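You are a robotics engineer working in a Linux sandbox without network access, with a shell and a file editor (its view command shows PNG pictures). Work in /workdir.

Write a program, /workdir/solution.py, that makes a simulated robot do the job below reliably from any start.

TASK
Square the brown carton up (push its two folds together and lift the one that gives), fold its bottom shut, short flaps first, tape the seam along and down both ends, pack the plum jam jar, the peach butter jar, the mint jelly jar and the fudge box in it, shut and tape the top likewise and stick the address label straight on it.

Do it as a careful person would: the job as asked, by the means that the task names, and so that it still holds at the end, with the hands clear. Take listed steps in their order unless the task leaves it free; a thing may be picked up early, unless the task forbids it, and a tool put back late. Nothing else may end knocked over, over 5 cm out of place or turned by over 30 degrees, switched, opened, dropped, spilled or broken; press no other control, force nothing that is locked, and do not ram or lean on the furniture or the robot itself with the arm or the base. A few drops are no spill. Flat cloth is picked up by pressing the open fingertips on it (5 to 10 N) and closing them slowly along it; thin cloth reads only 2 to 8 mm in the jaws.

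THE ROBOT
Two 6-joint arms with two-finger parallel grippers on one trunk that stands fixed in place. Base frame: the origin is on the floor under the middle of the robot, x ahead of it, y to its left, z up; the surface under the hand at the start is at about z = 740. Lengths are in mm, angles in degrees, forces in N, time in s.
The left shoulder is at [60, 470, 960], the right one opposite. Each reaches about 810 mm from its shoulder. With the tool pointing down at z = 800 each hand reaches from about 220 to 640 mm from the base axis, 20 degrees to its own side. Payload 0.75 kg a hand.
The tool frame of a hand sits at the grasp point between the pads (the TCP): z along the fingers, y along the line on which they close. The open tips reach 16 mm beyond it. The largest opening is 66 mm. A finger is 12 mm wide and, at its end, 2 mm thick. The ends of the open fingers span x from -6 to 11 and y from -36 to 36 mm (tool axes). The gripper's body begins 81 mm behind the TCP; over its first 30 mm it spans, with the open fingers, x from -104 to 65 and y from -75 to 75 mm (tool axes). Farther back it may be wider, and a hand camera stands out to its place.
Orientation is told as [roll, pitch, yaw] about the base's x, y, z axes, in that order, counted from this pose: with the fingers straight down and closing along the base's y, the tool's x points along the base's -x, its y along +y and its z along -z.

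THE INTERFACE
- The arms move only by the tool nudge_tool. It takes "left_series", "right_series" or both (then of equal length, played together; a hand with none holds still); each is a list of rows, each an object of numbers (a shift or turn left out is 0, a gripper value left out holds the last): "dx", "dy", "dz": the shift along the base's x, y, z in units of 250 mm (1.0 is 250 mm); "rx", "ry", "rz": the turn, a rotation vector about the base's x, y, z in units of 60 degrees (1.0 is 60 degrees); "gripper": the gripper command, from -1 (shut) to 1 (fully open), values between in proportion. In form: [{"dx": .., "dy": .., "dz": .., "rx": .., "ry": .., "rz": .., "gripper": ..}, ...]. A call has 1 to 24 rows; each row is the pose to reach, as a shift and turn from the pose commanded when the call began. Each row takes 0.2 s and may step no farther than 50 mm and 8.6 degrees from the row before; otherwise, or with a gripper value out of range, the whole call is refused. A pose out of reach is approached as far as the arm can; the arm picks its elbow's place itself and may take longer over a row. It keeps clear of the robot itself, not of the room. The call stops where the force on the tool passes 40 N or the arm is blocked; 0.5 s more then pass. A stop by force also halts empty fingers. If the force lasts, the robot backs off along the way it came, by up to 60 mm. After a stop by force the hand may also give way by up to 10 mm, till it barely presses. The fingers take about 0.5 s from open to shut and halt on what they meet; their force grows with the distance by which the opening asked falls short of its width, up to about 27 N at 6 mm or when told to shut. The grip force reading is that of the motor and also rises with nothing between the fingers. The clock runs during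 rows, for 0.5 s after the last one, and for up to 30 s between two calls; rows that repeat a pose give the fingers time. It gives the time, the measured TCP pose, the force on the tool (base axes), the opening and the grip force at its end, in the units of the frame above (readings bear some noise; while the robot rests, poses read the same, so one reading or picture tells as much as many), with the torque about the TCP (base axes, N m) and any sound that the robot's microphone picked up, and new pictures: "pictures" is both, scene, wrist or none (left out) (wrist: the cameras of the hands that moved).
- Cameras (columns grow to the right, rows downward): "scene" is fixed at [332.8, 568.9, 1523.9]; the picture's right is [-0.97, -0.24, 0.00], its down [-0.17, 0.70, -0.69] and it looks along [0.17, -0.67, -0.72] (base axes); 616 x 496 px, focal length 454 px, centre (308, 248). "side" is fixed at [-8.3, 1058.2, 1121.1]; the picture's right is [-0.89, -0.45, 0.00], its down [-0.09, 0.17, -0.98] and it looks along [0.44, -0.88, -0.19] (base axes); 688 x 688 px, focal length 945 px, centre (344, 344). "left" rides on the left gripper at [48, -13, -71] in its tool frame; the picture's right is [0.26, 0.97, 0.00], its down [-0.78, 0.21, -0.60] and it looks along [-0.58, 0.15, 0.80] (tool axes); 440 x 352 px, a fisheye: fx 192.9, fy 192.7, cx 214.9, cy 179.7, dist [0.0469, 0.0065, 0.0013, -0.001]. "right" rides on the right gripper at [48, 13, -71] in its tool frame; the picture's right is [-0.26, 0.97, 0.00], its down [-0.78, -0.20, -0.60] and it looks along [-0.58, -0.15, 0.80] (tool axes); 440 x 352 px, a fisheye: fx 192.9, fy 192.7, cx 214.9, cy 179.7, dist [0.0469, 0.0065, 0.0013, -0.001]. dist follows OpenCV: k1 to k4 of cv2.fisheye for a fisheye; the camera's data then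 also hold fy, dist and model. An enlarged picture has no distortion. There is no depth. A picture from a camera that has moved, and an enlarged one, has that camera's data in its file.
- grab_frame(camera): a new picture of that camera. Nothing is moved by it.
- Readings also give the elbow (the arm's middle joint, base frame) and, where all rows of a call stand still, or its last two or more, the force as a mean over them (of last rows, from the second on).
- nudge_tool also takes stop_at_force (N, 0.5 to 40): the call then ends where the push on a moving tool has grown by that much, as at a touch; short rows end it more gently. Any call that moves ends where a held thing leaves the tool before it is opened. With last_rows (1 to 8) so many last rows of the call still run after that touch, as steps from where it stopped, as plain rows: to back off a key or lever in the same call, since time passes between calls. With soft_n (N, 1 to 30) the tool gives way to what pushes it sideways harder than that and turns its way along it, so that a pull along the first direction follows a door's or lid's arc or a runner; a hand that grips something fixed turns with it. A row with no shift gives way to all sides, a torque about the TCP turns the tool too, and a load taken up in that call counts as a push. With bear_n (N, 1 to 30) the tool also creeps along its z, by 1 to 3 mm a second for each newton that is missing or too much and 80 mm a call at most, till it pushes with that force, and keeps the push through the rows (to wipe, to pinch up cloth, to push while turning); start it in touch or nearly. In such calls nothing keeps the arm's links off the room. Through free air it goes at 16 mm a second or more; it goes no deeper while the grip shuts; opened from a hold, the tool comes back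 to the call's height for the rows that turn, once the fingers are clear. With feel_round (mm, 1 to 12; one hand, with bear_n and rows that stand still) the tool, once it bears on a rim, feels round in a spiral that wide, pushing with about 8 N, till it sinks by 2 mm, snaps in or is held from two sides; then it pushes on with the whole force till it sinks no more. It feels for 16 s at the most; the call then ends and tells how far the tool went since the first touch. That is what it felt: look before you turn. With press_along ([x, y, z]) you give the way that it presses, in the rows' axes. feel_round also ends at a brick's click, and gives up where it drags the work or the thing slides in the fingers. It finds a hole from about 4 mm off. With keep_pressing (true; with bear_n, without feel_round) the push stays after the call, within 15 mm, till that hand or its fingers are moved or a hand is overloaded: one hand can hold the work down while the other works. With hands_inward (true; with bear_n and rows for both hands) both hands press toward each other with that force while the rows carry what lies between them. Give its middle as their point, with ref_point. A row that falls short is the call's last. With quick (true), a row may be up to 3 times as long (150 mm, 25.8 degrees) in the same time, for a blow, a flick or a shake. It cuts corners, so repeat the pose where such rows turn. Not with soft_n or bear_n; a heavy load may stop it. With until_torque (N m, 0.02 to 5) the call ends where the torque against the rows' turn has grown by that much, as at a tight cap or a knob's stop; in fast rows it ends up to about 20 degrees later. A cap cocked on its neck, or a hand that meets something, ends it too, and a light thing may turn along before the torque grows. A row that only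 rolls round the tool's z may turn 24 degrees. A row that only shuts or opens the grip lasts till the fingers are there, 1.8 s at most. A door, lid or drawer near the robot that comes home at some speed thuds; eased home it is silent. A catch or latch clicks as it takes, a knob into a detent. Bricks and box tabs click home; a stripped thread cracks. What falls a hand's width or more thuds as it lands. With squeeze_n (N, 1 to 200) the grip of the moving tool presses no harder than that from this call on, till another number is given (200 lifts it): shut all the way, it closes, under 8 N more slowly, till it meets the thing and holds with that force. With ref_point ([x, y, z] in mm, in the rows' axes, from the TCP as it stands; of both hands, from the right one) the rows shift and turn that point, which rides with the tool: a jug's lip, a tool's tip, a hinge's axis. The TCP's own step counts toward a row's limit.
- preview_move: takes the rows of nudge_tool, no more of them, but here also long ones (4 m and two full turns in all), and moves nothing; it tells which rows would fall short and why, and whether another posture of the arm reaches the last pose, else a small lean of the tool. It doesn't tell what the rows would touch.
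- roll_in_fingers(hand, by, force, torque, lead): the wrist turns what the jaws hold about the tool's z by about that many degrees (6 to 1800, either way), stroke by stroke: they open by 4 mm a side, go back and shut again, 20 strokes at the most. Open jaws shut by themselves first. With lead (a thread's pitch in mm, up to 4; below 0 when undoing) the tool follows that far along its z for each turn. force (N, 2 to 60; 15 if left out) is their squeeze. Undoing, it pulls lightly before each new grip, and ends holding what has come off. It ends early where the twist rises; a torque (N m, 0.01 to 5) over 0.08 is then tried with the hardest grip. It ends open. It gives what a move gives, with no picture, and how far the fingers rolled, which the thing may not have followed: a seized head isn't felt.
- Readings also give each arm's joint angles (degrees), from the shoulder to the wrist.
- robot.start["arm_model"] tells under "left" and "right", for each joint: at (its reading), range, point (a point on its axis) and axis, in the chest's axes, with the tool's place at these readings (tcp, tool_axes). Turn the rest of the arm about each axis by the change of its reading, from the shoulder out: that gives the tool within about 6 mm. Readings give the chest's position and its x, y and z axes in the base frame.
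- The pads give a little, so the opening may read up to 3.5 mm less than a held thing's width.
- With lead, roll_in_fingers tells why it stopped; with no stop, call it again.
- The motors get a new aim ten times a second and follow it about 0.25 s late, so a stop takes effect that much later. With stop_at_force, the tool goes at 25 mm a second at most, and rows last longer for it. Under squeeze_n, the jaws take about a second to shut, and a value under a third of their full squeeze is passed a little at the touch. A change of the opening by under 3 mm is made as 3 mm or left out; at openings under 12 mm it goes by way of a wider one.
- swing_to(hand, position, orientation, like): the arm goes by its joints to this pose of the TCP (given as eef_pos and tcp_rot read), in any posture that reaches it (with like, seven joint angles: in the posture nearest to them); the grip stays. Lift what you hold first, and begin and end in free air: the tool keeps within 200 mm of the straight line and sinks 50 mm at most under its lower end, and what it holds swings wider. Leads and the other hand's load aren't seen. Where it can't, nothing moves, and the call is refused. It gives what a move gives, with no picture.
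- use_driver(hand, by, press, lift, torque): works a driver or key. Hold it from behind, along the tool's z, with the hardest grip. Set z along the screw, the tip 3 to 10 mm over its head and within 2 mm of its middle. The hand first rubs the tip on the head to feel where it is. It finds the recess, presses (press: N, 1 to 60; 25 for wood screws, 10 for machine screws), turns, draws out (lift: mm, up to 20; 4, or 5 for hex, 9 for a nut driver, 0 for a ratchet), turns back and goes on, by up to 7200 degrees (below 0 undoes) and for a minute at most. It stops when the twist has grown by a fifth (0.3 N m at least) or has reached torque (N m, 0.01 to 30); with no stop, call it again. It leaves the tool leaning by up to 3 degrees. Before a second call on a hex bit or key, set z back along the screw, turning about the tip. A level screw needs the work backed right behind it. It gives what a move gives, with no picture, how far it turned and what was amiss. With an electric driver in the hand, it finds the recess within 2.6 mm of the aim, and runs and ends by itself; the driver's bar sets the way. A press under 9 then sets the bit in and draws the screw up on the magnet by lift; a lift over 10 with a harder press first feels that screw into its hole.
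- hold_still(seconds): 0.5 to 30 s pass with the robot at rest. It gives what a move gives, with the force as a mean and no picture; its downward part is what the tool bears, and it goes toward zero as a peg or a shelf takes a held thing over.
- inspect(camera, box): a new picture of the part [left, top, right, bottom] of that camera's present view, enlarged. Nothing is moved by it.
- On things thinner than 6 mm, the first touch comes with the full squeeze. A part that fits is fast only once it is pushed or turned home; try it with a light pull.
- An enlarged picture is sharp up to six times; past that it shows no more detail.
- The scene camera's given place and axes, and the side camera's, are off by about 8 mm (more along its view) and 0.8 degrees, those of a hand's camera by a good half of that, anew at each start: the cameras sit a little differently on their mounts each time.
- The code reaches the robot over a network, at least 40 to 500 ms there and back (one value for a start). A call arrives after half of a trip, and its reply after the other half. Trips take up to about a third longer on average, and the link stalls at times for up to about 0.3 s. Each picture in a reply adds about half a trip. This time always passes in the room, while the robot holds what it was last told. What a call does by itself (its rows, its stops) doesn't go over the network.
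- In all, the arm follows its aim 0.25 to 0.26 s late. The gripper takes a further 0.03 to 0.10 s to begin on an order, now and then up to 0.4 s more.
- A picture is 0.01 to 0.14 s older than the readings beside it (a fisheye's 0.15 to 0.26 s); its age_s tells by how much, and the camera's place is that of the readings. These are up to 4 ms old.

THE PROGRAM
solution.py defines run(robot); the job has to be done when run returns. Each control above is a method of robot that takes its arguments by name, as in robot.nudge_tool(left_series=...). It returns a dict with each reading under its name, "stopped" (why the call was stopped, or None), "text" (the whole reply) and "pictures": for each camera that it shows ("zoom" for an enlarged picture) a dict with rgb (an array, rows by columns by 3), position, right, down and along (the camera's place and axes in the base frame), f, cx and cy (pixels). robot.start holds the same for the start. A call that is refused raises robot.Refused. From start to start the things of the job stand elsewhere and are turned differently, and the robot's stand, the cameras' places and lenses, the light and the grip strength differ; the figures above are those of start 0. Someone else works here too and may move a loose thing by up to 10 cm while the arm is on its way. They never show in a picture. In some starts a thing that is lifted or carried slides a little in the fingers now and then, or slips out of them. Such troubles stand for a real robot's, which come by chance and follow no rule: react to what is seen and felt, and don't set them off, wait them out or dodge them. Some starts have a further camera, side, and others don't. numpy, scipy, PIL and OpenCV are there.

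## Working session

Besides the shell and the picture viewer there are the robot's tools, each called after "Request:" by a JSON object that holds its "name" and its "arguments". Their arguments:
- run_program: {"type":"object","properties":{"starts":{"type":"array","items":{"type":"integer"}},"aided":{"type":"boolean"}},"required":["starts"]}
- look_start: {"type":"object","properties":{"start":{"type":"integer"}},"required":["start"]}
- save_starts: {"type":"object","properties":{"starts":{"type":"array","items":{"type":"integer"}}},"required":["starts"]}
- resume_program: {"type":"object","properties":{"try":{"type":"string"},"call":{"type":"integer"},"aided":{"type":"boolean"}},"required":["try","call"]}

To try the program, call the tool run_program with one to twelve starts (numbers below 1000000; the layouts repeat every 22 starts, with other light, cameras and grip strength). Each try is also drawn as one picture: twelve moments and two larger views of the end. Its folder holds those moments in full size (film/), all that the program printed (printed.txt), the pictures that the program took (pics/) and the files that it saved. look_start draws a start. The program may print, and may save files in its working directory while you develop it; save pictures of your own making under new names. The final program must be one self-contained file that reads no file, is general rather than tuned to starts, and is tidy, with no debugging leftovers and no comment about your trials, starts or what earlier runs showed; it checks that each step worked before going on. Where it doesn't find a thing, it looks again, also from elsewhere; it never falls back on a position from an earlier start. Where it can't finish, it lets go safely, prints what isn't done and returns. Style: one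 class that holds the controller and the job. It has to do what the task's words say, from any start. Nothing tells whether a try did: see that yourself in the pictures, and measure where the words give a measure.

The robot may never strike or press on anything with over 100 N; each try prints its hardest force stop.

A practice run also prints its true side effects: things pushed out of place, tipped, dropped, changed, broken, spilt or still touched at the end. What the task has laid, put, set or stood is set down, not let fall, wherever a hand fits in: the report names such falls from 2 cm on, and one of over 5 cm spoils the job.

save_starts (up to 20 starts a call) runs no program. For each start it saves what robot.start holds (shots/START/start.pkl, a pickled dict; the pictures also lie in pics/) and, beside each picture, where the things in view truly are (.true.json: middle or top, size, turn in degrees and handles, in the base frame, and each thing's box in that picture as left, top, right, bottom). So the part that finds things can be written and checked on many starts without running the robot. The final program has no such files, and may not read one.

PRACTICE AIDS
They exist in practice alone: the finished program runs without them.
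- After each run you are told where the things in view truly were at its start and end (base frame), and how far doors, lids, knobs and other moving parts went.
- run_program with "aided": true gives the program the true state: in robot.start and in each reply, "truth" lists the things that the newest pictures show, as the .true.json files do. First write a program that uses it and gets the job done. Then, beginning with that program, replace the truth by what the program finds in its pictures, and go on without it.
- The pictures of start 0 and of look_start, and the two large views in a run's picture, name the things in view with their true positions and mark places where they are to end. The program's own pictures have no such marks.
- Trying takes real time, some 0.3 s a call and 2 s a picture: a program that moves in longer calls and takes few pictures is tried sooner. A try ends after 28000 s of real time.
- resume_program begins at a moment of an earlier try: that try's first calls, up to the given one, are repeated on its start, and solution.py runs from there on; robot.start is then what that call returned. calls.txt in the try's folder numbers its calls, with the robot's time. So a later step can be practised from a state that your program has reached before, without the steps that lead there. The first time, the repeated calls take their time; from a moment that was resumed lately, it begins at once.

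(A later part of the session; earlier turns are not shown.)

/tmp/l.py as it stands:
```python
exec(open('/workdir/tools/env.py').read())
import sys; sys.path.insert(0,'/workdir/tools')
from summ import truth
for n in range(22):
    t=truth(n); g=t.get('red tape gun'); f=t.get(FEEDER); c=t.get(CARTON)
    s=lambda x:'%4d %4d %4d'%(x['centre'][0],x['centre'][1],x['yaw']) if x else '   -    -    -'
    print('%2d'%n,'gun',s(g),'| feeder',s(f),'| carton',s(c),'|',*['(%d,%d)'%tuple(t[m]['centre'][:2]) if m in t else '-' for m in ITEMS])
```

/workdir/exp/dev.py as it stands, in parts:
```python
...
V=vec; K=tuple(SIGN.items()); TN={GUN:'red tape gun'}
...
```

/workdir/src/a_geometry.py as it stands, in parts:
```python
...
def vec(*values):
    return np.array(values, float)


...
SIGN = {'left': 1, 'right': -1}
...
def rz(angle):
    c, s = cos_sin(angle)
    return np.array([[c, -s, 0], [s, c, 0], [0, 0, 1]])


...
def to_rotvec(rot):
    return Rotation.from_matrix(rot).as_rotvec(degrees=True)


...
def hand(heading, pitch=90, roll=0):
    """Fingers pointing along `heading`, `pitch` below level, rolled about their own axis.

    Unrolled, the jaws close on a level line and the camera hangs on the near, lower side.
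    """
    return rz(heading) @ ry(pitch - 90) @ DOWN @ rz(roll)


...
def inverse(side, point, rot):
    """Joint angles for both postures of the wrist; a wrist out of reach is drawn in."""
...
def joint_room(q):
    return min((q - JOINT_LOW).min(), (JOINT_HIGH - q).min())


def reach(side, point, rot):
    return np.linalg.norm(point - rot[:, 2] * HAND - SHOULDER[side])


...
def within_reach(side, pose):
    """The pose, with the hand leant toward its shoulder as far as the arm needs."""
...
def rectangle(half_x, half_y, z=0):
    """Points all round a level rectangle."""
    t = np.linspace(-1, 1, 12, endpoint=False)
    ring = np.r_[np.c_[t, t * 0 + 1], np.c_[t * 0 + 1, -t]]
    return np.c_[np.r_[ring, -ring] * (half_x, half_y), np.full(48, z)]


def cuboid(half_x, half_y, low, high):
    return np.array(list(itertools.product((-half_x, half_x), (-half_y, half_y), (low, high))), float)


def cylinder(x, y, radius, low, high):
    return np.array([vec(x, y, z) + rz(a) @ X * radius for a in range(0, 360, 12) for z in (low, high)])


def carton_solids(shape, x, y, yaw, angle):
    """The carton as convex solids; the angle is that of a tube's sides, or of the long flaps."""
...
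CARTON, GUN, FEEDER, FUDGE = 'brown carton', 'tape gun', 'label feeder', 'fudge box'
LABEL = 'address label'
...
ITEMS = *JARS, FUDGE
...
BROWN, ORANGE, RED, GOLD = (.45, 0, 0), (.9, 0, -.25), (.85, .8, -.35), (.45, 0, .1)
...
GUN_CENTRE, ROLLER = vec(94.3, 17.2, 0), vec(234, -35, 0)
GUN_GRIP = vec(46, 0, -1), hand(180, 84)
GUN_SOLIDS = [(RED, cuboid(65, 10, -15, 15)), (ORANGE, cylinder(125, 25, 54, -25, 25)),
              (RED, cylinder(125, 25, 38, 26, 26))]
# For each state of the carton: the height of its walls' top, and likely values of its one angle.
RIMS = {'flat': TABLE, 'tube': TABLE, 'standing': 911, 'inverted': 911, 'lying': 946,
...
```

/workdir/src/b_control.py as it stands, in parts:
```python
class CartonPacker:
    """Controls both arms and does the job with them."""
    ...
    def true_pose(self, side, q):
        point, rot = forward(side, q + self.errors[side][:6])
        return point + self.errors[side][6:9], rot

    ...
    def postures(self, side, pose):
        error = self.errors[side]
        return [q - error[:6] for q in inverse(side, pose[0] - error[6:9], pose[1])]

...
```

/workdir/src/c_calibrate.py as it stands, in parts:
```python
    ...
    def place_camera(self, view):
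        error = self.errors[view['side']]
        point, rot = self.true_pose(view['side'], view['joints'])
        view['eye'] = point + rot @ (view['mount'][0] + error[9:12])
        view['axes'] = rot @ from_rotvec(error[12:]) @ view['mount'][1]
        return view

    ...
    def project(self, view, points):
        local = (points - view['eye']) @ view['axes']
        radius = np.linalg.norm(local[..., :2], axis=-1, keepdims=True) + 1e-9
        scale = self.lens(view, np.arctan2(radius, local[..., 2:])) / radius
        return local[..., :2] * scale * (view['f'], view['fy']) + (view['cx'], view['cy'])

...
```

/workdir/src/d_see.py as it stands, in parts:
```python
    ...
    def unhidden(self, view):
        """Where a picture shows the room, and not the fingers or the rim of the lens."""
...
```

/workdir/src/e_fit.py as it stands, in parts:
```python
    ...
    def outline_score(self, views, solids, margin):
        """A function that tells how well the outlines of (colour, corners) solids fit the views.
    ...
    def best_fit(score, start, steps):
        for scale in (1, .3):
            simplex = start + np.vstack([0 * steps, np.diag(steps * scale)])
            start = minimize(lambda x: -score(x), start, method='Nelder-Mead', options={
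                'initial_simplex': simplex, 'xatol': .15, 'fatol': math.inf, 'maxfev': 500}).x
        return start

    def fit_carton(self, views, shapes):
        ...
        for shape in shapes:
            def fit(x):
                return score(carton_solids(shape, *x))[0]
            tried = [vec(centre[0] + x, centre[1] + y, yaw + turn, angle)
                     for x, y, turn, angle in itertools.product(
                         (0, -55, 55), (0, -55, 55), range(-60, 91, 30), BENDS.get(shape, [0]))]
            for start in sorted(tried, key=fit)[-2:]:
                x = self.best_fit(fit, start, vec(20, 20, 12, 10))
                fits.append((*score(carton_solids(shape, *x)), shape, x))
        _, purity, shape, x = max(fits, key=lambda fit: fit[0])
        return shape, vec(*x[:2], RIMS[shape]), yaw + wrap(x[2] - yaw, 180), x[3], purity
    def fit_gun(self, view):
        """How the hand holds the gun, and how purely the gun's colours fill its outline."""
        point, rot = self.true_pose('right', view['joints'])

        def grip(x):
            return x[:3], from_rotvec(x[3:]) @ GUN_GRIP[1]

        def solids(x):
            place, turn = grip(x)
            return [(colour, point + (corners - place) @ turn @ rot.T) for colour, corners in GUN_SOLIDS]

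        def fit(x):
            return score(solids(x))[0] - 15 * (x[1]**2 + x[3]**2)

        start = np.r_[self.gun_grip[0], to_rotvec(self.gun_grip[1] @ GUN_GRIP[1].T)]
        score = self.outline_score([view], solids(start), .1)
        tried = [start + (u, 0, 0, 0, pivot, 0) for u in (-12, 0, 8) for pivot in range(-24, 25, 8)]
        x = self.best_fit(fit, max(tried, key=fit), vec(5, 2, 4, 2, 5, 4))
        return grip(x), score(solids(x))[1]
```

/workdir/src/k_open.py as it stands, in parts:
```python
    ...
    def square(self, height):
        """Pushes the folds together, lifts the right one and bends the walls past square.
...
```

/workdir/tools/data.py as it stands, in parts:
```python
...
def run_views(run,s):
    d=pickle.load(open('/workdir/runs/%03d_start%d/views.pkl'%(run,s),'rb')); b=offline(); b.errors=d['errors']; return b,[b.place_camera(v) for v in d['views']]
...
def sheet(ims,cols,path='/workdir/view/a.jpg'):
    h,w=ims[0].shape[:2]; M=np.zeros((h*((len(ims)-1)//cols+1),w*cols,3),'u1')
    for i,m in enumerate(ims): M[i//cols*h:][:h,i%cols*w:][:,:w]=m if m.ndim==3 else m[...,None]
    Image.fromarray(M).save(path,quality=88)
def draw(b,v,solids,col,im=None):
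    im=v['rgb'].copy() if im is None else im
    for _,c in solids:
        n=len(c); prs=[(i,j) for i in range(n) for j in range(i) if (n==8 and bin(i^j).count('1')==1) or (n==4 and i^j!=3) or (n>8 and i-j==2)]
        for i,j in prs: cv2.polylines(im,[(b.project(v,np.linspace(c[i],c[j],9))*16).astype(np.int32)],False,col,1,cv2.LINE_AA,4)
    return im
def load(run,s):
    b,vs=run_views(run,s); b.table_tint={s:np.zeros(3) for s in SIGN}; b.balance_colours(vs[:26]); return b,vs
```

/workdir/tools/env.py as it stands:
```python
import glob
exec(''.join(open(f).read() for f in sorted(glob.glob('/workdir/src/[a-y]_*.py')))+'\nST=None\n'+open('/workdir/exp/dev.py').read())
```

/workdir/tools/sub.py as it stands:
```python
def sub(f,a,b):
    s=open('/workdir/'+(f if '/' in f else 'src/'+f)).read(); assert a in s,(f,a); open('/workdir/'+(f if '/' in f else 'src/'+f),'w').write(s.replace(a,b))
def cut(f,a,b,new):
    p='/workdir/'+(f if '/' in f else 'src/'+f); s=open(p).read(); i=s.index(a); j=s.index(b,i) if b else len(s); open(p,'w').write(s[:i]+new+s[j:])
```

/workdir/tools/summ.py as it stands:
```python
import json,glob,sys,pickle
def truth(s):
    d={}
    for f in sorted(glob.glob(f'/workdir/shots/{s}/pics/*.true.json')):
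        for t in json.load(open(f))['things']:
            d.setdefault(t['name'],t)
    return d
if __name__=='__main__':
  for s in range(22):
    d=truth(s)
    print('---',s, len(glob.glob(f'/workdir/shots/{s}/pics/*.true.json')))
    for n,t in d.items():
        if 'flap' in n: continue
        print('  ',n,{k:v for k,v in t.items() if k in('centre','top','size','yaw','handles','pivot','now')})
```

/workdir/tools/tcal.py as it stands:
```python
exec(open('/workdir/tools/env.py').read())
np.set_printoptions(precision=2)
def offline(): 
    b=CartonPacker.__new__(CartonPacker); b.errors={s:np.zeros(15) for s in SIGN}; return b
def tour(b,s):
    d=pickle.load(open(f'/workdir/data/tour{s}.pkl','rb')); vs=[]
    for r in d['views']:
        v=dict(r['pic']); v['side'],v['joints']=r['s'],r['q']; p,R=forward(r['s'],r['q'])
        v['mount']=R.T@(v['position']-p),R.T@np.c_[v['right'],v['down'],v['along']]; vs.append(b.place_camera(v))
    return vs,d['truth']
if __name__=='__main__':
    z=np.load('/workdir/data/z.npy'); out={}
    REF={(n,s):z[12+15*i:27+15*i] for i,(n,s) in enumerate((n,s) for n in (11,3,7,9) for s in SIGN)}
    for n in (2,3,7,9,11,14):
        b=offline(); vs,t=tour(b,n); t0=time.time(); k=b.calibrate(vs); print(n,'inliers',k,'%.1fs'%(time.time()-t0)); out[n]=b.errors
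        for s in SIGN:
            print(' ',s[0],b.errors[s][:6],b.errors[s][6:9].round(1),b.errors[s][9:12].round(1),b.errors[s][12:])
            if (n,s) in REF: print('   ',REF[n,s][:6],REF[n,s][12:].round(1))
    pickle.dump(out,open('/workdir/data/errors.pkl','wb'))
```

```bash
cd /workdir && python3 /tmp/l.py; cat /tmp/t4.py; echo; cat /tmp/t3.py
```

```text
 0 gun  439 -263    6 | feeder  479  301  -54 | carton  447   60  -79 | (674,227) (618,63) (595,-428) (455,-438)
 1 gun    -    -    - | feeder  441  330  -90 | carton  465   32  -90 | (465,185) (686,249) (575,-487) (468,-491)
 2 gun    -    -    - | feeder  441  380  -90 | carton  465   82  -90 | (665,209) (664,446) (583,-393) (712,-365)
 3 gun    -    -    - | feeder  428  463  -56 | carton  419  161 -101 | (563,370) (584,476) (501,-444) (684,-348)
 4 gun  439 -363    6 | feeder    -    -    - | carton  409  -12  -74 | (569,288) (689,328) (727,-484) (336,-528)
 5 gun  489 -163    6 | feeder  441  480  -90 | carton  465  182  -90 | (648,325) (493,345) (650,-309) (527,-335)
 6 gun    -    -    - | feeder  391  430  -90 | carton  415  132  -90 | (279,447) (630,157) (593,-56) (501,-423)
 7 gun    -    -    - | feeder  391  330  -90 | carton  453   36 -100 | (508,362) (283,252) (405,-509) (529,-451)
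 8 gun    -    -    - | feeder  454  354 -122 | carton  386   99  -85 | (620,-123) (642,270) (545,-446) (741,-407)
 9 gun    -    -    - | feeder  523  301  -65 | carton  402   13  -82 | (486,439) (504,176) (561,-446) (661,-170)
10 gun  439 -213    6 | feeder  409  441 -103 | carton  425  117  -95 | (531,321) (379,308) (706,-194) (404,-459)
11 gun    -    -    - | feeder  385  280  -85 | carton  384   72  -79 | (597,365) (431,476) (459,-510) (681,-314)
12 gun  489 -363    6 | feeder    -    -    - | carton  443    7  -71 | (650,-94) (694,172) (748,-460) (527,-538)
13 gun    -    -    - | feeder  391  430  -90 | carton  501  161  -92 | (507,366) (634,317) (664,-345) (563,-383)
14 gun  439 -313    6 | feeder    -    -    - | carton  386   21   20 | (642,171) (588,284) (664,-423) (474,-163)
15 gun  439 -413    6 | feeder  352  243  -86 | carton  475   -2 -109 | (561,210) (651,-87) (329,-549) (643,-213)
16 gun  439 -313    6 | feeder    -    -    - | carton  395   25  -91 | (688,231) (439,236) (648,-356) (615,-144)
17 gun    -    -    - | feeder  429  288  -95 | carton  416  -11  -99 | (640,378) (503,162) (651,-199) (685,-422)
18 gun  439 -413    6 | feeder  476  196 -119 | carton  369  -97  -62 | (616,-104) (512,355) (433,-595) (649,-278)
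19 gun  439 -213    6 | feeder    -    -    - | carton  401  107  -75 | (608,142) (497,286) (686,-239) (423,-390)
20 gun  439 -263    6 | feeder  449  296  -85 | carton  451   50  -91 | (598,195) (598,282) (662,-90) (493,-469)
21 gun  439 -213    6 | feeder  391  430  -90 | carton  415  132  -90 | (630,59) (623,299) (518,-406) (658,-238)
exec(open('/workdir/tools/data.py').read())
ims=[]
for n,b,vs,t in tours():
    b.table_tint={s:np.zeros(3) for s in SIGN}
    for v in vs: v.setdefault('opening',66)
    t0=time.time(); b.balance_colours(vs); o=[]; C=V(500,-40,0); SP=(260,600)
    if n==14:
        for z in (749,806): ims.append((np.clip(b.top_view(vs,level_grid(V(500,-40,z),300,650,2))[::-1,::-1]*150+100,0,255)).astype('u1'))
        m=vs[0]['rgb']*(.5+.5*b.unhidden(vs[0]))[...,None]+(1-b.unhidden(vs[0]))[...,None]*V(80,0,0); ims.append(cv2.resize(m.astype('u1'),ims[0].shape[1::-1]))
    for name in (CARTON,GUN,LABEL,FUDGE):
        f,c,a=b.locate(name,vs,C,SP,range(0,180 if name in(CARTON,FUDGE) else 360,10)); tn=TN.get(name,name)
        tc,ta=(carton_truth(t,'flat',0) if name==CARTON else (V(*t[tn]['centre']),t[tn]['yaw'])) if tn in t else (c,a)
        o.append('%s %.2f %s %.0f'%(name[:3],f,(c-tc)[:2].round().astype(int),wrap(a-ta,180)))
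    av=[]
    for i in range(4):
        f,c,a=b.locate(JARS[0],vs,C,SP,[0],av); av.append(c); e=min((c-t[j]['centre'] for j in JARS if j in t),key=np.linalg.norm); o.append('j %.2f %s'%(f,e[:2].round().astype(int)))
    print(n,'%.0fs'%(time.time()-t0),' '.join(' | '.join(o).split()))
sheet(ims,2)

exec(open('/workdir/tools/data.py').read())
def ring(r,z,n=12,c=(0,0)): return np.array([[c[0]+r*math.cos(a),c[1]+r*math.sin(a),z] for a in np.linspace(0,6.28,n,endpoint=False)])
def line(x0,x1,y,z): return np.array([[x,y,z] for x in np.linspace(x0,x1,8)])
S={'carton':(CARTON,np.r_[line(-200,60,20,751),line(-200,60,-80,751)]),'roll':('red tape gun',ring(45,794,c=(33,7))),'hub':('red tape gun',ring(22,796,c=(33,7))),'handle':('red tape gun',line(-140,-40,-16,780)),
 'lab':(LABEL,np.r_[line(-10,30,48,815)]),'bar':(LABEL,np.r_[line(-31,-27,-14,815),line(27,31,-14,815)]),'feeder':(LABEL,line(-40,40,70,815)),'cream':(FUDGE,np.r_[line(-35,35,10,780),line(-35,35,-10,780)]),'stripe':(FUDGE,np.r_[line(-35,35,19,780),line(-35,35,-19,780)]),
 'gold':(JARS[1],ring(22,806)),'stick':(JARS[0],ring(12,806)),'plum':(JARS[0],ring(5,785)),'peach':(JARS[1],ring(5,785)),'mint':(JARS[2],ring(5,785))}
for n,b,vs,t in tours():
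  for side in SIGN:
    def samp(P,side_on=False):
        o=[]
        for v in vs:
            if v['side']!=side: continue
            uv=b.project(v,P); ok=(np.linalg.norm(uv-(215,180),axis=1)<190)&(uv[:,1]>2)&(uv[:,1]<349)&(np.linalg.norm(P-v['eye'],axis=1)<620)
            if side_on: ok&=unit(v['eye']-P)[:,2]<.62
            c=v['rgb'][uv[ok,1].round().astype(int),uv[ok,0].round().astype(int)]; o.append(np.log(c+4.))
        o=np.vstack(o); return np.c_[o[:,0]-o[:,1],o[:,2]-o[:,1],o.mean(1)]
    g=samp(np.array([[x,y,740] for x in range(330,650,20) for y in range(-600,600,20)])); g=g[g[:,2]>np.percentile(g[:,2],30)]; w=np.median(g,0); out='%d%s %s'%(n,side[0],(w*100).astype(int))
    for k,(name,P) in S.items():
        if name not in t: continue
        o=samp(P@rz(t[name]['yaw']).T+V(*t[name]['centre'][:2],0),k in('plum','peach','mint'))
        if len(o)>15: o=o[o[:,2]>=np.percentile(o[:,2],30)]; out+=' %s%s'%(k[:4],str(((np.median(o,0)-w)*100).astype(int).tolist()).replace(' ',''))
    print(out)
```

```bash
cd /workdir && grep -B2 -A1 MOVED runs/0[67]*/log.txt | cut -c1-200; cat > /tmp/q.py <<'E'
exec(open('/workdir/tools/env.py').read()); exec(open('/workdir/tools/data.py').read())
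for f in sorted(glob.glob('/workdir/runs/07[079]*/views.pkl')):
    r,s=f.split('/')[3].split('_start'); b,vs=run_views(int(r),int(s)); last={}
    for i,v in enumerate(vs):
        for n in ITEMS+('red tape gun',FEEDER,LABEL):
            if n in v['truth']:
                c=V(*v['truth'][n]['centre'])
                if n in last and np.linalg.norm(c-last[n][0])>8 and c[2]<790 and np.linalg.norm(c[:2]-(410,0))>110:
                    w=vs[last[n][1]]
                    print(r,s,n[:6],last[n][0],'->',c,'t',round(w['time']),round(v['time']),w['by'],v['by'],v['step'],'dist before %d'%np.linalg.norm(b.true_pose(w['side'],w['joints'])[0]-last[n][0]),'after %d'%np.linalg.norm(b.true_pose(v['side'],v['joints'])[0]-last[n][0]))
                last[n]=c,i
E
python3 /tmp/q.py
```

```text
runs/066_start0/log.txt-picked peach butter jar (-30, 8, 0) | l e[ 2 0 -4] F[ 5 -4 -4] o51 | r e[ 0 -2 -1] F[2 1 0] o66
runs/066_start0/log.txt-aside peach butter jar [600. 400. 740.] | l e[2 1 0] F[0 0 2] o51 | r e[ 0 -2 0] F[1 0 0] o66
runs/066_start0/log.txt:MOVED peach butter jar [600. 400. 740.] [599. 401. 773.]
runs/066_start0/log.txt-picked peach butter jar (-45, 0, 0) | l e[ 0 1 -4] F[ 0 0 -6] o51 | r e[ 0 -2 1] F[ 0 1 -1] o66
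--
runs/076_start2/log.txt-picked fudge box (94.0, 0, -30) | l e[0 0 0] F[ 0 1 -1] o66 | r e[0 0 0] F[-6 0 0] o40
runs/076_start2/log.txt-aside fudge box [ 600. -420. 740.] | l e[0 0 1] F[ 0 0 -1] o66 | r e[-1 0 -4] F[-3 0 3] o0
runs/076_start2/log.txt:MOVED fudge box [ 600. -420. 740.] [ 722. -364. 760.]
runs/076_start2/log.txt-FAILED Unfinished('the fudge box is out of reach') ['pack:971', 'pick:870', 'choose_grasp:861']
--
runs/077_start2/log.txt-C open [412.5 -17.1 840. ] -12.0 tilt 90 btf=0.7 bw=92.6 fbf=90.3 ftf=0.7 ltf=0.7 rbf=90 rtf=0 rw=87.4 plum[-42 -37 -60]
runs/077_start2/log.txt-! blocked ['left'] | l e[ 8 1 24] F[-6 0 10] o66 | r e[ 0 -2 0] F[2 3 0] o66
runs/077_start2/log.txt:MOVED peach butter jar [664. 446. 773.] [649. 401. 773.]
runs/077_start2/log.txt-picked peach butter jar -26.0 0 | l e[-2 0 -7] F[-1 -1 -5] o50 | r e[-1 -2 0] F[0 2 0] o66
--
runs/077_start2/log.txt-C open [415.8 -21.4 840. ] -13.0 tilt 90 btf=0.7 bw=92.6 fbf=90.3 ftf=0.4 ltf=-1.4 rbf=89.9 rtf=0 rw=87.4 plum[-45 -38 -60] peac[ 45 -37 -60] mint[-50 46 -60]
runs/077_start2/log.txt-turned 4.0 | l e[ 0 -1 2] F[0 0 0] o66 | r e[-2 -1 -3] F[-3 0 2] o45
runs/077_start2/log.txt:MOVED fudge box [ 712. -365. 760.] [ 691. -374. 760.]
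runs/077_start2/log.txt-turned 15.0 | l e[-1 -1 2] F[0 0 1] o66 | r e[-2 1 -5] F[3 0 3] o44
--
runs/079_start14/log.txt-== pack 598
runs/079_start14/log.txt-C open [409.1 -25.4 840. ] -23.0 tilt 90 btf=0.4 bw=92.6 fbf=90.3 ftf=-0.1 ltf=0.2 rbf=90 rtf=-0 rw=87.4
runs/079_start14/log.txt:MOVED plum jam jar [598. 405. 773.] [599. 350. 773.]
runs/079_start14/log.txt-picked plum jam jar -57.0 0 | l e[ 1 -3 -5] F[-1 0 -5] o51 | r e[-1 1 4] F[1 1 0] o66
--
runs/079_start9/log.txt-== survey 0
runs/079_start9/log.txt-== lane 96
runs/079_start9/log.txt:MOVED peach butter jar [504. 176. 773.] [553. 191. 773.]
runs/079_start9/log.txt-! blocked ['left'] | l e[ 3 -1 0] F[-7 6 1] o66 | r e[3 0 2] F[-1 1 -1] o66
070 0 red ta [ 439. -263.  769.] -> [ 434. -272.  769.] t 138 164 watch watch open dist before 319 after 563
070 14 plum j [642. 171. 773.] -> [601. 404. 773.] t 103 118 still_there still_there lane dist before 54 after 437
070 14 fudge  [ 474. -163.  760.] -> [ 595. -519.  760.] t 123 142 still_there watch open dist before 65 after 519
070 5 peach  [493. 345. 773.] -> [596. 449. 773.] t 104 120 still_there watch open dist before 54 after 357
077 0 red ta [ 439. -263.  769.] -> [ 437. -314.  769.] t 104 125 survey still_there lane dist before 369 after 163
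077 14 red ta [ 439. -313.  769.] -> [ 441. -364.  769.] t 90 110 survey still_there lane dist before 345 after 163
077 14 plum j [642. 171. 773.] -> [598. 406. 773.] t 119 138 still_there still_there lane dist before 55 after 436
077 14 fudge  [ 474. -163.  760.] -> [ 598. -516.  760.] t 141 161 still_there watch open dist before 62 after 520
077 2 red ta [ 209.   32. 1030.] -> [ 488. -265.  769.] t 358 499 measure_gun still_there pack dist before 56 after 594
077 2 peach  [664. 446. 773.] -> [649. 401. 773.] t 499 504 still_there still_there pack dist before 155 after 64
077 2 fudge  [ 712. -365.  760.] -> [ 691. -374.  760.] t 585 600 still_there still_there pack dist before 56 after 157
077 2 red ta [240.  32. 960.] -> [ 488. -261.  769.] t 761 800 measure_gun watch tape2 dist before 55 after 173
077 5 peach  [493. 345. 773.] -> [594. 448. 773.] t 102 119 still_there watch open dist before 54 after 357
077 7 peach  [283. 252. 773.] -> [595. 447. 773.] t 145 167 still_there watch open dist before 54 after 265
077 9 peach  [504. 176. 773.] -> [629. 435. 773.] t 110 129 still_there watch open dist before 54 after 351
077 9 mint j [ 561. -446.  773.] -> [ 582. -432.  773.] t 359 407 measure_gun watch tape1 dist before 659 after 759
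077 9 red ta [ 279.   22. 1044.] -> [ 570. -198.  769.] t 359 558 measure_gun still_there pack dist before 58 after 560
077 9 red ta [ 570. -198.  769.] -> [ 560. -198.  769.] t 600 613 still_there still_there pack dist before 104 after 160
079 0 red ta [ 439. -263.  769.] -> [ 441. -317.  769.] t 104 127 survey still_there lane dist before 368 after 162
079 12 plum j [650. -94. 773.] -> [ 646. -550.  773.] t 104 123 still_there watch open dist before 54 after 542
079 14 red ta [ 439. -313.  769.] -> [ 439. -365.  769.] t 90 110 survey still_there lane dist before 345 after 160
079 14 plum j [642. 171. 773.] -> [598. 405. 773.] t 120 139 still_there still_there lane dist before 55 after 436
079 14 fudge  [ 474. -163.  760.] -> [ 598. -517.  760.] t 143 162 still_there watch open dist before 61 after 519
079 14 red ta [ 495. -399. 1119.] -> [ 438. -358.  769.] t 525 611 measure_gun still_there pack dist before 59 after 816
079 14 plum j [598. 405. 773.] -> [599. 350. 773.] t 611 615 still_there still_there pack dist before 159 after 54
079 14 red ta [ 491. -347. 1045.] -> [ 437. -307.  769.] t 894 915 measure_gun watch tape2 dist before 54 after 585
079 3 plum j [563. 370. 773.] -> [640. 377. 773.] t 101 116 still_there watch open dist before 53 after 414
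079 3 red ta [ 491. -248. 1112.] -> [ 439. -211.  769.] t 363 384 measure_gun watch tape1 dist before 64 after 510
079 5 peach  [493. 345. 773.] -> [595. 451. 773.] t 103 120 still_there watch open dist before 53 after 357
079 7 peach  [283. 252. 773.] -> [595. 444. 773.] t 144 167 still_there watch open dist before 54 after 265
079 7 red ta [ 495. -346. 1112.] -> [ 438. -306.  769.] t 483 586 measure_gun watch pack dist before 59 after 601
079 7 red ta [ 491. -345. 1040.] -> [ 440. -305.  769.] t 952 977 measure_gun watch tape2 dist before 55 after 596
079 9 peach  [504. 176. 773.] -> [553. 191. 773.] t 106 111 still_there still_there lane dist before 155 after 55
079 9 peach  [553. 191. 773.] -> [632. 433. 773.] t 121 139 still_there watch open dist before 54 after 387
```

```bash
cd /workdir && cat > /tmp/q.py <<'E'
exec(open('/workdir/tools/env.py').read()); exec(open('/workdir/tools/data.py').read())
b,vs=load(79,7); ims=[]
base={s:[v for v in vs if v['side']==s and v.get('shape')=='standing'][0] for s in SIGN}
for s in SIGN:
    v=base[s]; print(v['mount'],b.true_pose(s,v['joints'])[0]); im=(v['rgb']*(.5+.5*b.unhidden(v)[...,None])).astype('u1')
    ims.append(draw(b,v,carton_solids('standing',*v['things'][CARTON][0][:2],v['things'][CARTON][1],0),(0,255,0),im))
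for s,h in (('left',105),('right',-80)):
    v=dict(base[s]); p=within_reach(s,(V(400,0,1020)+rz(h)@X*290,hand(h,78))); v['joints']=b.postures(s,p)[0]; b.place_camera(v); print(v['joints'])
    im=np.dstack([b.unhidden(v)*120]*3).astype('u1'); ims.append(draw(b,v,carton_solids('standing',400,0,-90,0)+carton_solids('flat',450,0,0,0),(0,255,0),im))
sheet(ims,4)
E
python3 /tmp/q.py
```

```text
(array([ 48.32, -13.24, -69.92]), array([[ 0.26, -0.77, -0.58],
       [ 0.97,  0.21,  0.15],
       [-0.  , -0.6 ,  0.8 ]])) [ 260.79  203.01 1030.49]
(array([ 49.15,  12.62, -70.57]), array([[-0.26, -0.78, -0.58],
       [ 0.97, -0.2 , -0.16],
       [ 0.  , -0.6 ,  0.8 ]])) [ 261.39 -205.64 1029.56]
[ 40.52   0.47  98.1  -10.08  91.65 144.84]
[ 29.2   17.01  75.35  -6.6   91.13 112.31]
```

View /workdir/view/a.jpg

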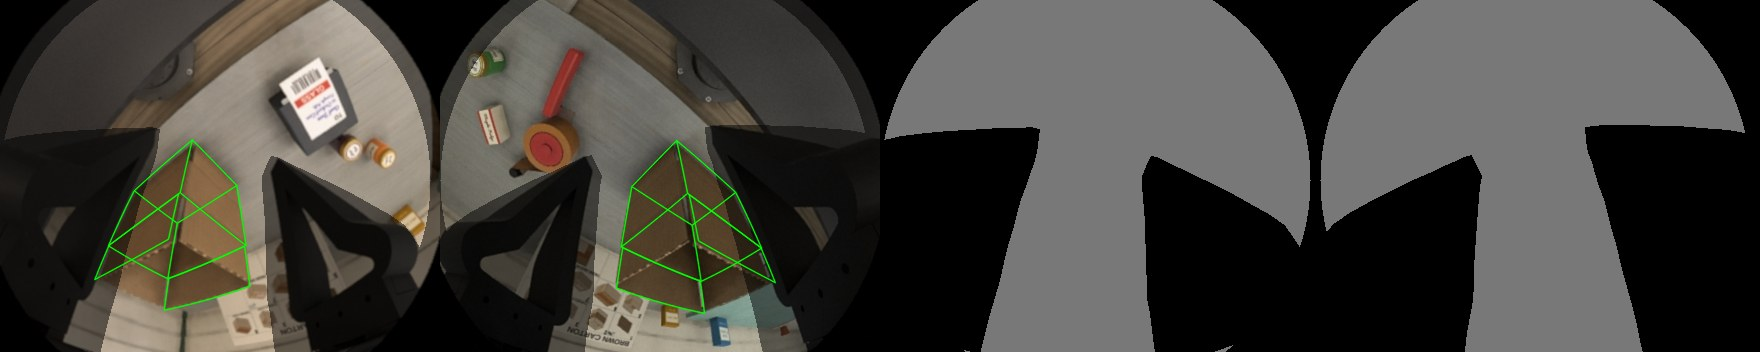

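```bash
cd /workdir && cat > /tmp/q.py <<'E'
exec(open('/workdir/tools/env.py').read()); exec(open('/workdir/tools/data.py').read())
b,vs=load(79,7); ims=[]
for s in SIGN:
    k=SIGN[s]
    v=dict([v for v in vs if v['side']==s and v.get('shape')=='standing'][0]); m=b.unhidden(v); m[0]=m[-1]=0; m[:,0]=m[:,-1]=0
    D=cv2.distanceTransform(m.astype('u1'),cv2.DIST_L2,3)-cv2.distanceTransform(1-m.astype('u1'),cv2.DIST_L2,3)
    P=np.vstack([rectangle(103,76,z)@rz(a).T+(400,0,0) for z in (740,830,911,985) for a in(-25,-90)]+[rectangle(122,174,745)+(450,0,0)])
    res=[]
    for x,y,z in itertools.product(range(240,521,40),range(150,401,50),(1000,1040,1080)):
      for h,p in itertools.product(range(-180,180,15),(90,75,60,45)):
        pose=V(x,k*y,z),hand(h,p)
        if reach(s,*pose)>590: continue
        q=inverse(s,*pose)[0]
        if joint_room(q)<15 or abs(q[4])<20: continue
        v['eye']=pose[0]+pose[1]@v['mount'][0]; v['axes']=pose[1]@v['mount'][1]
        uv=b.project(v,P); u=np.clip(uv,0,(439,351)); d=D[u[:,1].astype(int),u[:,0].astype(int)]-np.abs(uv-u).max(1)
        res.append((np.minimum(d,12).mean(),x,y,z,h,p,int(np.linalg.norm(v['eye']-(400,0,850))),q.round()))
    res.sort(key=lambda r:-(r[0]-r[6]/100))
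    for r in res[:8]: print(s,'%.1f'%r[0],*r[1:])
    for r in res[:1]+res[5:6]:
        pose=V(r[1],k*r[2],r[3]),hand(*r[4:6]); v['eye']=pose[0]+pose[1]@v['mount'][0]; v['axes']=pose[1]@v['mount'][1]
        im=np.dstack([m*120]*3).astype('u1'); ims.append(draw(b,v,carton_solids('standing',400,0,-90,0)+carton_solids('flat',450,0,0,0),(0,255,0),im))
sheet(ims,4)
E
python3 /tmp/q.py
```

```text
left 11.4 440 300 1000 -105 90 415 [ 24.  12.  86.  -0.  82. -81.]
left 11.6 440 300 1040 -105 90 437 [ 24.  11.  79.  -0.  89. -81.]
left 11.4 360 300 1000 -90 90 415 [ 30.  -2. 103.  -0.  78. -60.]
left 11.4 360 300 1000 -90 75 421 [ 22.  -5. 109.  15.  71. -73.]
left 11.4 440 300 1000 -105 75 421 [ 17.  11.  89.  15.  80. -91.]
left 11.5 360 300 1040 -90 90 437 [ 30.  -3.  97.  -0.  86. -60.]
left 11.3 240 200 1080 -60 45 419 [ 53. -33. 128.   7.  41. -10.]
left 11.7 440 300 1080 -105 90 462 [ 24.  12.  71.  -0.  97. -81.]
right 11.4 440 300 1000 105 90 416 [ 24.  12.  86.   0.  82. -81.]
right 11.6 520 300 1000 120 90 433 [  20.   27.   63.    0.   90. -100.]
right 11.0 360 250 1000 90 90 375 [ 36.   3.  97.   0.  79. -54.]
right 11.4 360 300 1000 90 45 421 [   5.   -6.  120.   49.   69. -104.]
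right 11.2 360 250 1040 90 90 400 [ 36.   3.  91.   0.  87. -54.]
right 11.8 440 350 1000 105 90 459 [ 18.   8.  91.   0.  81. -87.]
right 11.4 360 300 1000 90 60 424 [ 13.  -7. 115.  32.  68. -88.]
right 11.5 440 300 1040 105 90 438 [ 24.  11.  79.   0.  89. -81.]
```

View /workdir/view/a.jpg

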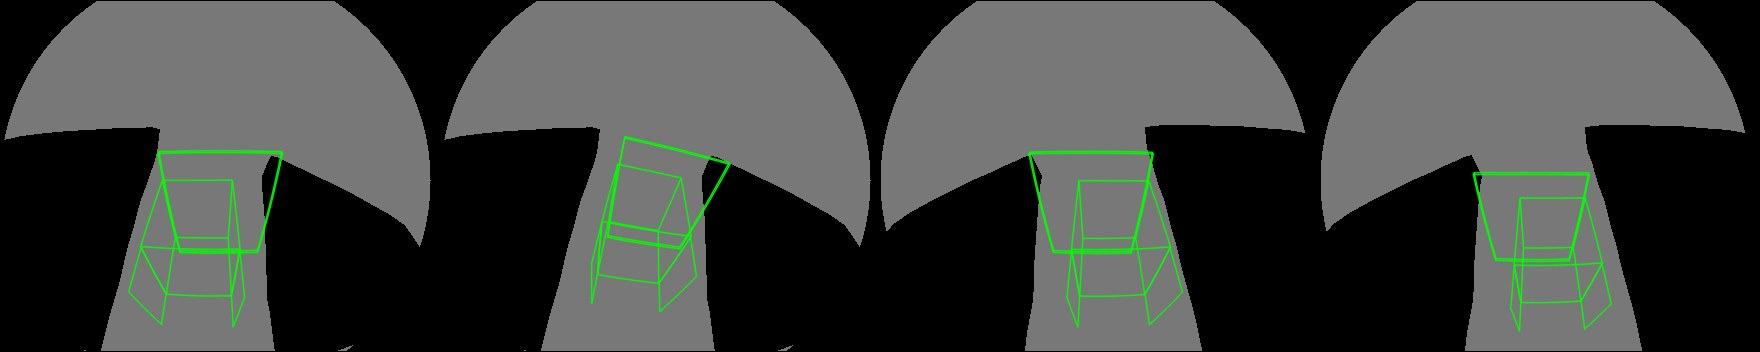

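```bash
cd /workdir && cat > /tmp/g1.py <<'E'
exec(open('/workdir/tools/env.py').read()); exec(open('/workdir/tools/data.py').read())
G=pickle.load(open('/workdir/data/gauge.pkl','rb')); ims=[]
for run,s in ((79,7),(79,14),(79,9),(79,12),(79,3),(79,5),(79,11)):
    b,vs=load(run,s); x=G[s]; b.gun_grip=GUN_GRIP
    for i,v in enumerate([v for v in vs if v['by']=='measure_gun']):
        if i%4==0: b.gun_grip=GUN_GRIP
        H,R=v['gun']; H=rz(x[2])@H+(*x[:2],0); R=rz(x[2])@R; p,Rh=b.true_pose('right',v['joints'])
        t0=time.time(); grip,pur=b.fit_gun(v); b.gun_grip=grip
        rol=p+Rh@grip[1].T@(ROLLER-grip[0]); rt=H+R@ROLLER
        print(s,i,'true',R.T@(p-H),to_rotvec(R.T@Rh@GUN_GRIP[1].T),'fit',grip[0],to_rotvec(grip[1]@GUN_GRIP[1].T),'roller err',R.T@(rol-rt),'%.2f %.1fs'%(pur,time.time()-t0))
        if s in(7,9) and i<4:
            im=draw(b,v,[(c,H+k@R.T) for c,k in GUN_SOLIDS],(0,255,0)); ims.append(draw(b,v,[(c,p+(k-grip[0])@grip[1]@Rh.T) for c,k in GUN_SOLIDS],(255,0,255),im))
sheet(ims,4)
E
python3 /tmp/g1.py
```

```text
7 0 true [45.33  1.25 -0.9 ] [-1.97 -4.15  0.93] fit [36.9   0.27  1.56] [-0.56 -1.1   0.14] roller err [8.68 3.8  8.88] 0.77 0.1s
7 1 true [38.17  0.98 -1.06] [-3.06 -5.42 -0.3 ] fit [28.86 -0.39  6.55] [-0.85  2.04 -0.64] roller err [ 8.59  3.21 20.36] 0.67 0.1s
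7 2 true [38.78  0.79 -1.65] [-0.44 -4.44 -0.09] fit [29.67 -0.93  6.77] [-0.83  5.33 -0.32] roller err [ 7.47  2.66 26.18] 0.62 0.1s
7 3 true [37.35 -0.45 -0.81] [-0.19 -4.39 10.36] fit [28.89  0.73  0.78] [-0.32 -2.1   9.48] roller err [8.86 1.98 6.39] 0.72 0.1s
7 4 true [49.77  1.06 -0.5 ] [ 0.34 -3.37 -0.41] fit [44.69 -0.44 -2.86] [ 1.15 -5.17 -0.58] roller err [ 5.18  2.03 -3.11] 0.85 0.1s
7 5 true [43.77  1.31 -2.04] [ 2.73 -4.73 -0.68] fit [34.96 -0.16  2.69] [-0.76  0.61 -0.74] roller err [ 8.34  1.41 11.79] 0.73 0.1s
7 6 true [43.36  1.22 -2.13] [ 0.39 -4.28 -0.18] fit [35.83 -0.55  1.12] [-0.16  1.08 -0.12] roller err [ 6.75  1.52 14.93] 0.69 0.1s
7 7 true [41.93 -0.45 -1.22] [-0.01 -4.48 14.65] fit [ 38.94  -0.56 -11.99] [ -0.   -12.51  14.88] roller err [  2.64  -0.87 -15.67] 0.84 0.1s
14 0 true [46.96 -2.27 -2.71] [ 1.89 -3.14 -0.21] fit [41.68 -0.1  -2.3 ] [ 0.48 -2.19 -1.83] roller err [6.14 3.27 2.13] 0.73 0.1s
14 1 true [39.69 -1.96 -2.67] [-0.88 -4.83 -0.46] fit [33.6   0.96  0.01] [-0.01 -1.11 -2.45] roller err [ 6.77  4.14 10.85] 0.79 0.1s
14 2 true [38.61  1.52 -0.52] [-0.61 -3.04 -0.5 ] fit [34.39  1.5  -2.27] [ 0.6  -1.76 -1.5 ] roller err [4.7  3.51 6.94] 0.79 0.1s
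14 3 true [37.83 -0.44 -1.92] [ 0.14 -3.34 11.83] fit [ 38.66   1.3  -15.26] [  1.34 -15.68  10.31] roller err [ -0.99   2.91 -26.68] 0.92 0.1s
14 4 true [49.8  -1.93 -1.72] [-1.28 -2.6  -0.75] fit [ 50.43   1.16 -10.75] [  2.66 -11.36  -2.15] roller err [ -0.24   0.67 -16.92] 0.79 0.1s
14 5 true [45.01 -2.16 -2.76] [-1.61 -4.34 -0.73] fit [40.74  1.77 -5.24] [ 1.04 -5.31 -2.83] roller err [5.5  2.99 0.61] 0.84 0.1s
14 6 true [44.09  0.47 -1.24] [ 0.64 -1.92 -0.01] fit [ 45.26   1.11 -10.43] [ 1.85 -9.74 -1.24] roller err [ -0.71   3.46 -15.9 ] 0.74 0.1s
14 7 true [42.52 -1.02 -2.32] [-0.25 -1.68 10.99] fit [ 52.83   1.87 -23.44] [  0.1  -27.81   8.78] roller err [-16.84   2.35 -59.17] 0.91 0.1s
9 0 true [45.95  2.51 -2.81] [-0.06 -2.18  0.65] fit [44.8   0.32 -7.62] [ 1.64 -8.55  1.56] roller err [  0.28  -1.01 -15.05] 0.89 0.1s
9 1 true [35.07  2.37 -3.42] [ 1.13 -4.13 -0.25] fit [32.06  0.76 -6.17] [-0.91 -7.24  0.65] roller err [ 2.49 -1.18 -9.56] 0.68 0.1s
9 2 true [37.59  1.52 -2.5 ] [-0.23 -2.35  0.12] fit [32.34  0.53 -6.03] [-0.24 -4.93  0.68] roller err [ 4.96 -0.99 -5.57] 0.60 0.1s
9 3 true [31.23  1.71 -3.59] [ 1.31 -5.09 13.52] fit [22.13  2.4  -6.94] [-1.85 -1.25 12.18] roller err [ 9.25  3.9  13.95] 0.77 0.1s
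12 0 true [45.28 -2.09 -1.85] [-0.74 -4.02 -0.  ] fit [36.08 -0.26 -0.46] [ 0.96 -1.94 -1.29] roller err [9.74 2.63 6.75] 0.85 0.1s
12 1 true [37.2  -1.84 -2.43] [-0.16 -6.9  -0.25] fit [26.58 -0.46  2.81] [-1.05 -3.79 -2.19] roller err [11.55  5.82  5.63] 0.73 0.1s
12 2 true [35.15 -3.14 -1.43] [ 0.02 -4.58  0.32] fit [26.03 -0.46  3.32] [-0.63 -1.38 -3.2 ] roller err [10.73 10.2   6.64] 0.66 0.0s
12 3 true [31.43 -1.97 -3.08] [ 0.01 -4.89 18.39] fit [26.28 -0.55 -9.67] [ -1.24 -10.67  17.2 ] roller err [  5.71   2.93 -14.91] 0.86 0.1s
3 0 true [48.43  3.6  -3.18] [ 0.46 -3.51  0.18] fit [42.77 -0.32 -5.69] [ 1.5  -8.54  1.11] roller err [  4.86   0.73 -13.62] 0.87 0.1s
3 1 true [39.17  3.36 -4.64] [ 1.01 -6.34 -0.84] fit [28.54 -0.47  2.85] [-1.54 -5.43 -2.29] roller err [11.54  9.59 -5.47] 0.81 0.1s
3 2 true [40.58 -0.85 -4.48] [-0.76 -4.58  0.3 ] fit [29.25 -0.37 -0.04] [-0.17 -0.95  0.11] roller err [11.02  0.26  8.88] 0.76 0.1s
3 3 true [34.89  0.61 -4.17] [-0.09 -5.51 12.09] fit [16.21  2.05  5.03] [ -0.18 -27.33   3.32] roller err [  4.71  28.15 -89.21] 0.64 0.1s
5 0 true [37.66 -1.34  0.03] [ 0.02 -3.31  0.16] fit [35.23 -0.09  0.55] [ 0.25 -1.02  0.22] roller err [ 2.25 -1.46  7.56] 0.80 0.1s
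5 1 true [31.51 -0.85  0.24] [-0.74 -4.33 -1.4 ] fit [26.33  0.02  8.01] [-1.42  3.49 -1.14] roller err [ 4.25 -1.59 20.22] 0.68 0.1s
5 2 true [33.23 -0.59  0.05] [ 0.39 -3.75 -0.29] fit [26.68  0.68  6.96] [-0.87  5.78 -1.37] roller err [ 5.53  2.44 26.91] 0.59 0.1s
5 3 true [28.34  0.12  0.1 ] [ 0.95 -3.36 14.28] fit [28.49  3.06 -5.04] [-1.8  -7.41 12.23] roller err [  0.87   4.87 -11.73] 0.80 0.1s
11 0 true [39.65  1.81  1.19] [-0.21 -3.    0.33] fit [33.9   0.41  1.  ] [ 0.88 -1.24 -0.22] roller err [5.99 3.26 7.02] 0.87 0.1s
11 1 true [30.57  2.58  0.6 ] [ 2.23 -4.78 -0.53] fit [24.05  1.08  3.62] [-0.62 -0.67 -1.  ] roller err [ 6.6   3.19 10.43] 0.82 0.1s
11 2 true [31.6   3.5   1.57] [ 0.15 -3.9  -0.01] fit [24.19  0.92  5.32] [-1.3   1.06 -0.94] roller err [ 7.7   6.05 13.57] 0.67 0.1s
11 3 true [29.61  1.85  0.97] [-0.18 -4.47 14.33] fit [ 7.02  0.83 14.23] [ -0.16 -24.22   7.66] roller err [  7.57  23.36 -87.91] 0.69 0.1s
```

View /workdir/view/a.jpg

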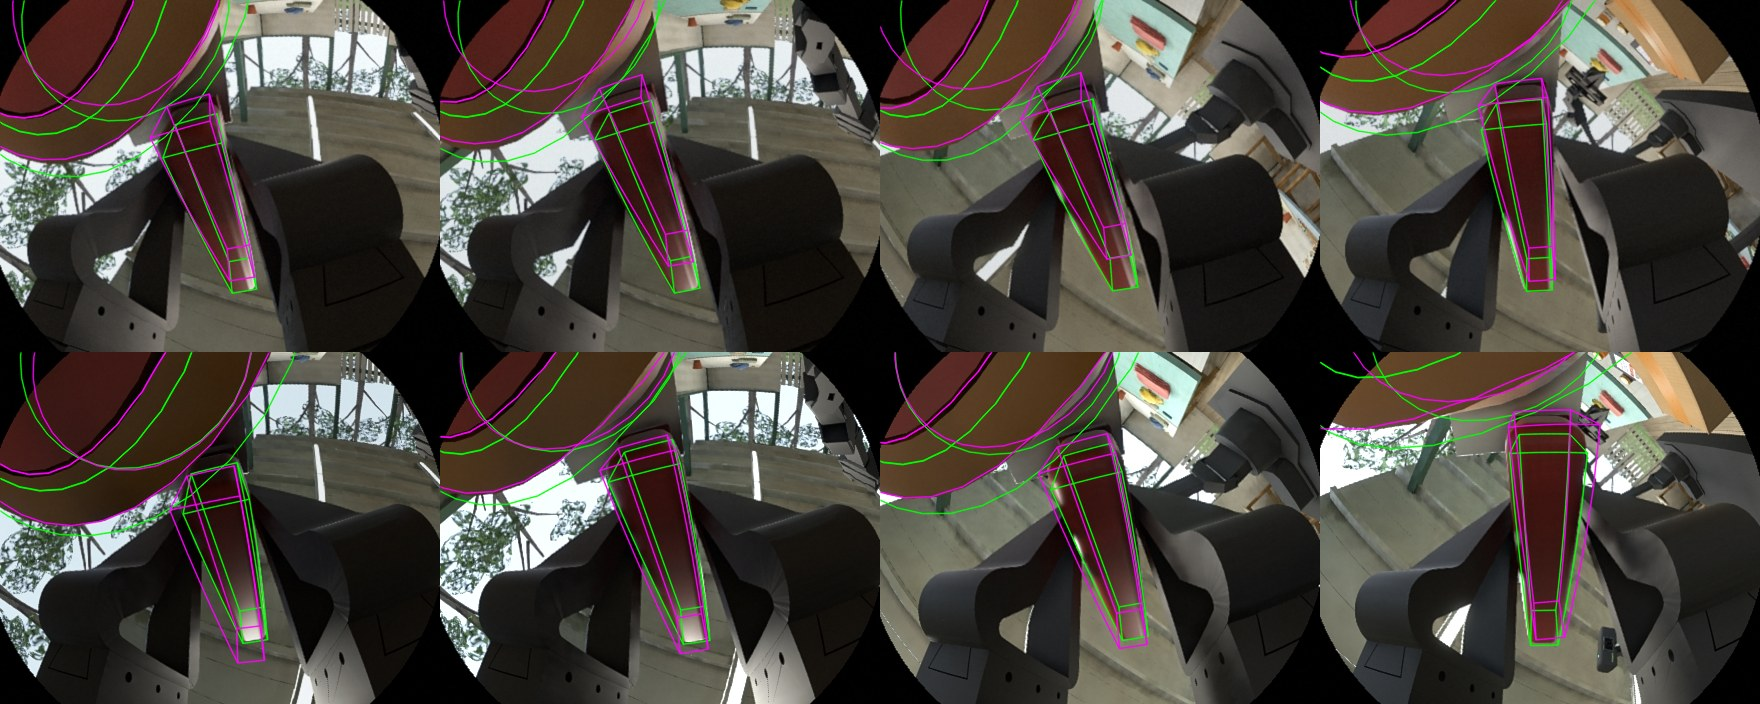

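```bash
cd /workdir && cat > /tmp/g2.py <<'E'
exec(open('/workdir/tools/env.py').read()); exec(open('/workdir/tools/data.py').read())
G=pickle.load(open('/workdir/data/gauge.pkl','rb')); D=[]
for run,s in ((79,7),(79,14),(79,9),(79,12),(79,3),(79,5),(79,11)):
    b,vs=load(run,s); x=G[s]
    for i,v in enumerate([v for v in vs if v['by']=='measure_gun']):
        H,R=v['gun']; H=rz(x[2])@H+(*x[:2],0); R=rz(x[2])@R
        D.append((b.outline_score([v],[(c,H+k@R.T) for c,k in GUN_SOLIDS],.1),H,R))
def model(x): return [(RED,cuboid(65,10,-15,15)),(ORANGE,cylinder(x[0],x[1],x[2],-25,x[3])),(RED,cylinder(x[0],x[1],x[4],x[5],x[5]))]
f=lambda x:sum(s([(c,H+k@R.T) for c,k in model(x)])[0] for s,H,R in D)
for st in (V(125,25,54,25,38,26),V(130,27,54,24,37,29)):
    x=CartonPacker.best_fit(f,st,V(4,4,3,3,3,3)); print(x,f(x),f(st))
E
python3 /tmp/g2.py
```

```text
[129.42  25.5   52.53  27.46  36.09  26.11] 121729.016 60179.73
[130.63  24.06  53.1   28.51  37.2   27.22] 121444.234 117759.74
```

```bash
cd /workdir && cat > /tmp/e.py <<'E'
exec(open('/workdir/tools/sub.py').read())
cut('a_geometry.py','GUN_SOLIDS =','# For each state','''GUN_SOLIDS = [(RED, cuboid(65, 10, -15, 15)), (ORANGE, cylinder(130, 25, 53, -27, 28)),
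              (RED, cylinder(130, 25, 37, 27, 27))]
''')
cut('e_fit.py','        def fit(x):\n            return score(solids(x))[0] - 15','        return grip(x), score','''        def fit(x):
            return score(solids(x))[0] - np.square((x - usual) / spread).sum() * PRIOR

        usual, spread = vec(40, 0, -2, 0, -4, 0), vec(50, 2, 2, 1.5, 3, 50)
        score = self.outline_score([view], solids(usual), .1)
        tried = [usual + (u, 0, 0, 0, pivot, turn) for u, pivot, turn in itertools.product(
            (-16, -8, 0, 8), (-20, -10, 0, 10), (0, 8, 16))]
        x = self.best_fit(fit, max(tried, key=fit), vec(5, 2, 3, 2, 4, 4))
''')
E
python3 /tmp/e.py; cat > /tmp/g3.py <<'E'
exec(open('/workdir/tools/env.py').read()); exec(open('/workdir/tools/data.py').read())
G=pickle.load(open('/workdir/data/gauge.pkl','rb')); D=[]
for run,s in ((79,7),(79,14),(79,9),(79,12),(79,3),(79,5),(79,11)):
    b,vs=load(run,s); x=G[s]
    for i,v in enumerate([v for v in vs if v['by']=='measure_gun']):
        H,R=v['gun']; D.append((b,v,rz(x[2])@H+(*x[:2],0),rz(x[2])@R,s,i))
for PRIOR in (3,10,30,80):
    E=[]
    for b,v,H,R,s,i in D:
        p,Rh=b.true_pose('right',v['joints']); grip,pur=b.fit_gun(v)
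        E.append((*R.T@(p+Rh@grip[1].T@(ROLLER-grip[0])-H-R@ROLLER),to_rotvec(grip[1]@GUN_GRIP[1].T)[2]-to_rotvec(R.T@Rh@GUN_GRIP[1].T)[2],pur))
    E=np.array(E); print(PRIOR,'mean',E.mean(0),'sd',E.std(0),'min',E.min(0),'max',E.max(0))
E
python3 /tmp/g3.py
```

```text
3 mean [ 0.46  2.3   0.75 -0.44  0.86] sd [2.8  4.36 7.13 1.35 0.08] min [ -4.52  -7.18 -15.22  -3.2    0.72] max [ 5.85 12.2  17.51  2.31  0.97]
10 mean [ 0.56  2.18  0.94 -0.52  0.86] sd [2.48 3.4  6.55 1.03 0.08] min [ -4.52  -5.04 -17.2   -2.9    0.72] max [ 5.   11.91 16.11  1.39  0.98]
30 mean [ 0.31  1.48  0.81 -0.3   0.85] sd [2.51 2.25 4.67 0.85 0.08] min [ -4.49  -3.25 -11.38  -1.91   0.71] max [ 4.53  7.6  15.45  1.26  0.97]
80 mean [0.09 0.36 1.37 0.01 0.83] sd [2.51 1.9  3.27 0.84 0.08] min [-4.94 -3.23 -6.15 -1.44  0.71] max [4.66 4.73 8.28 1.54 0.97]
```

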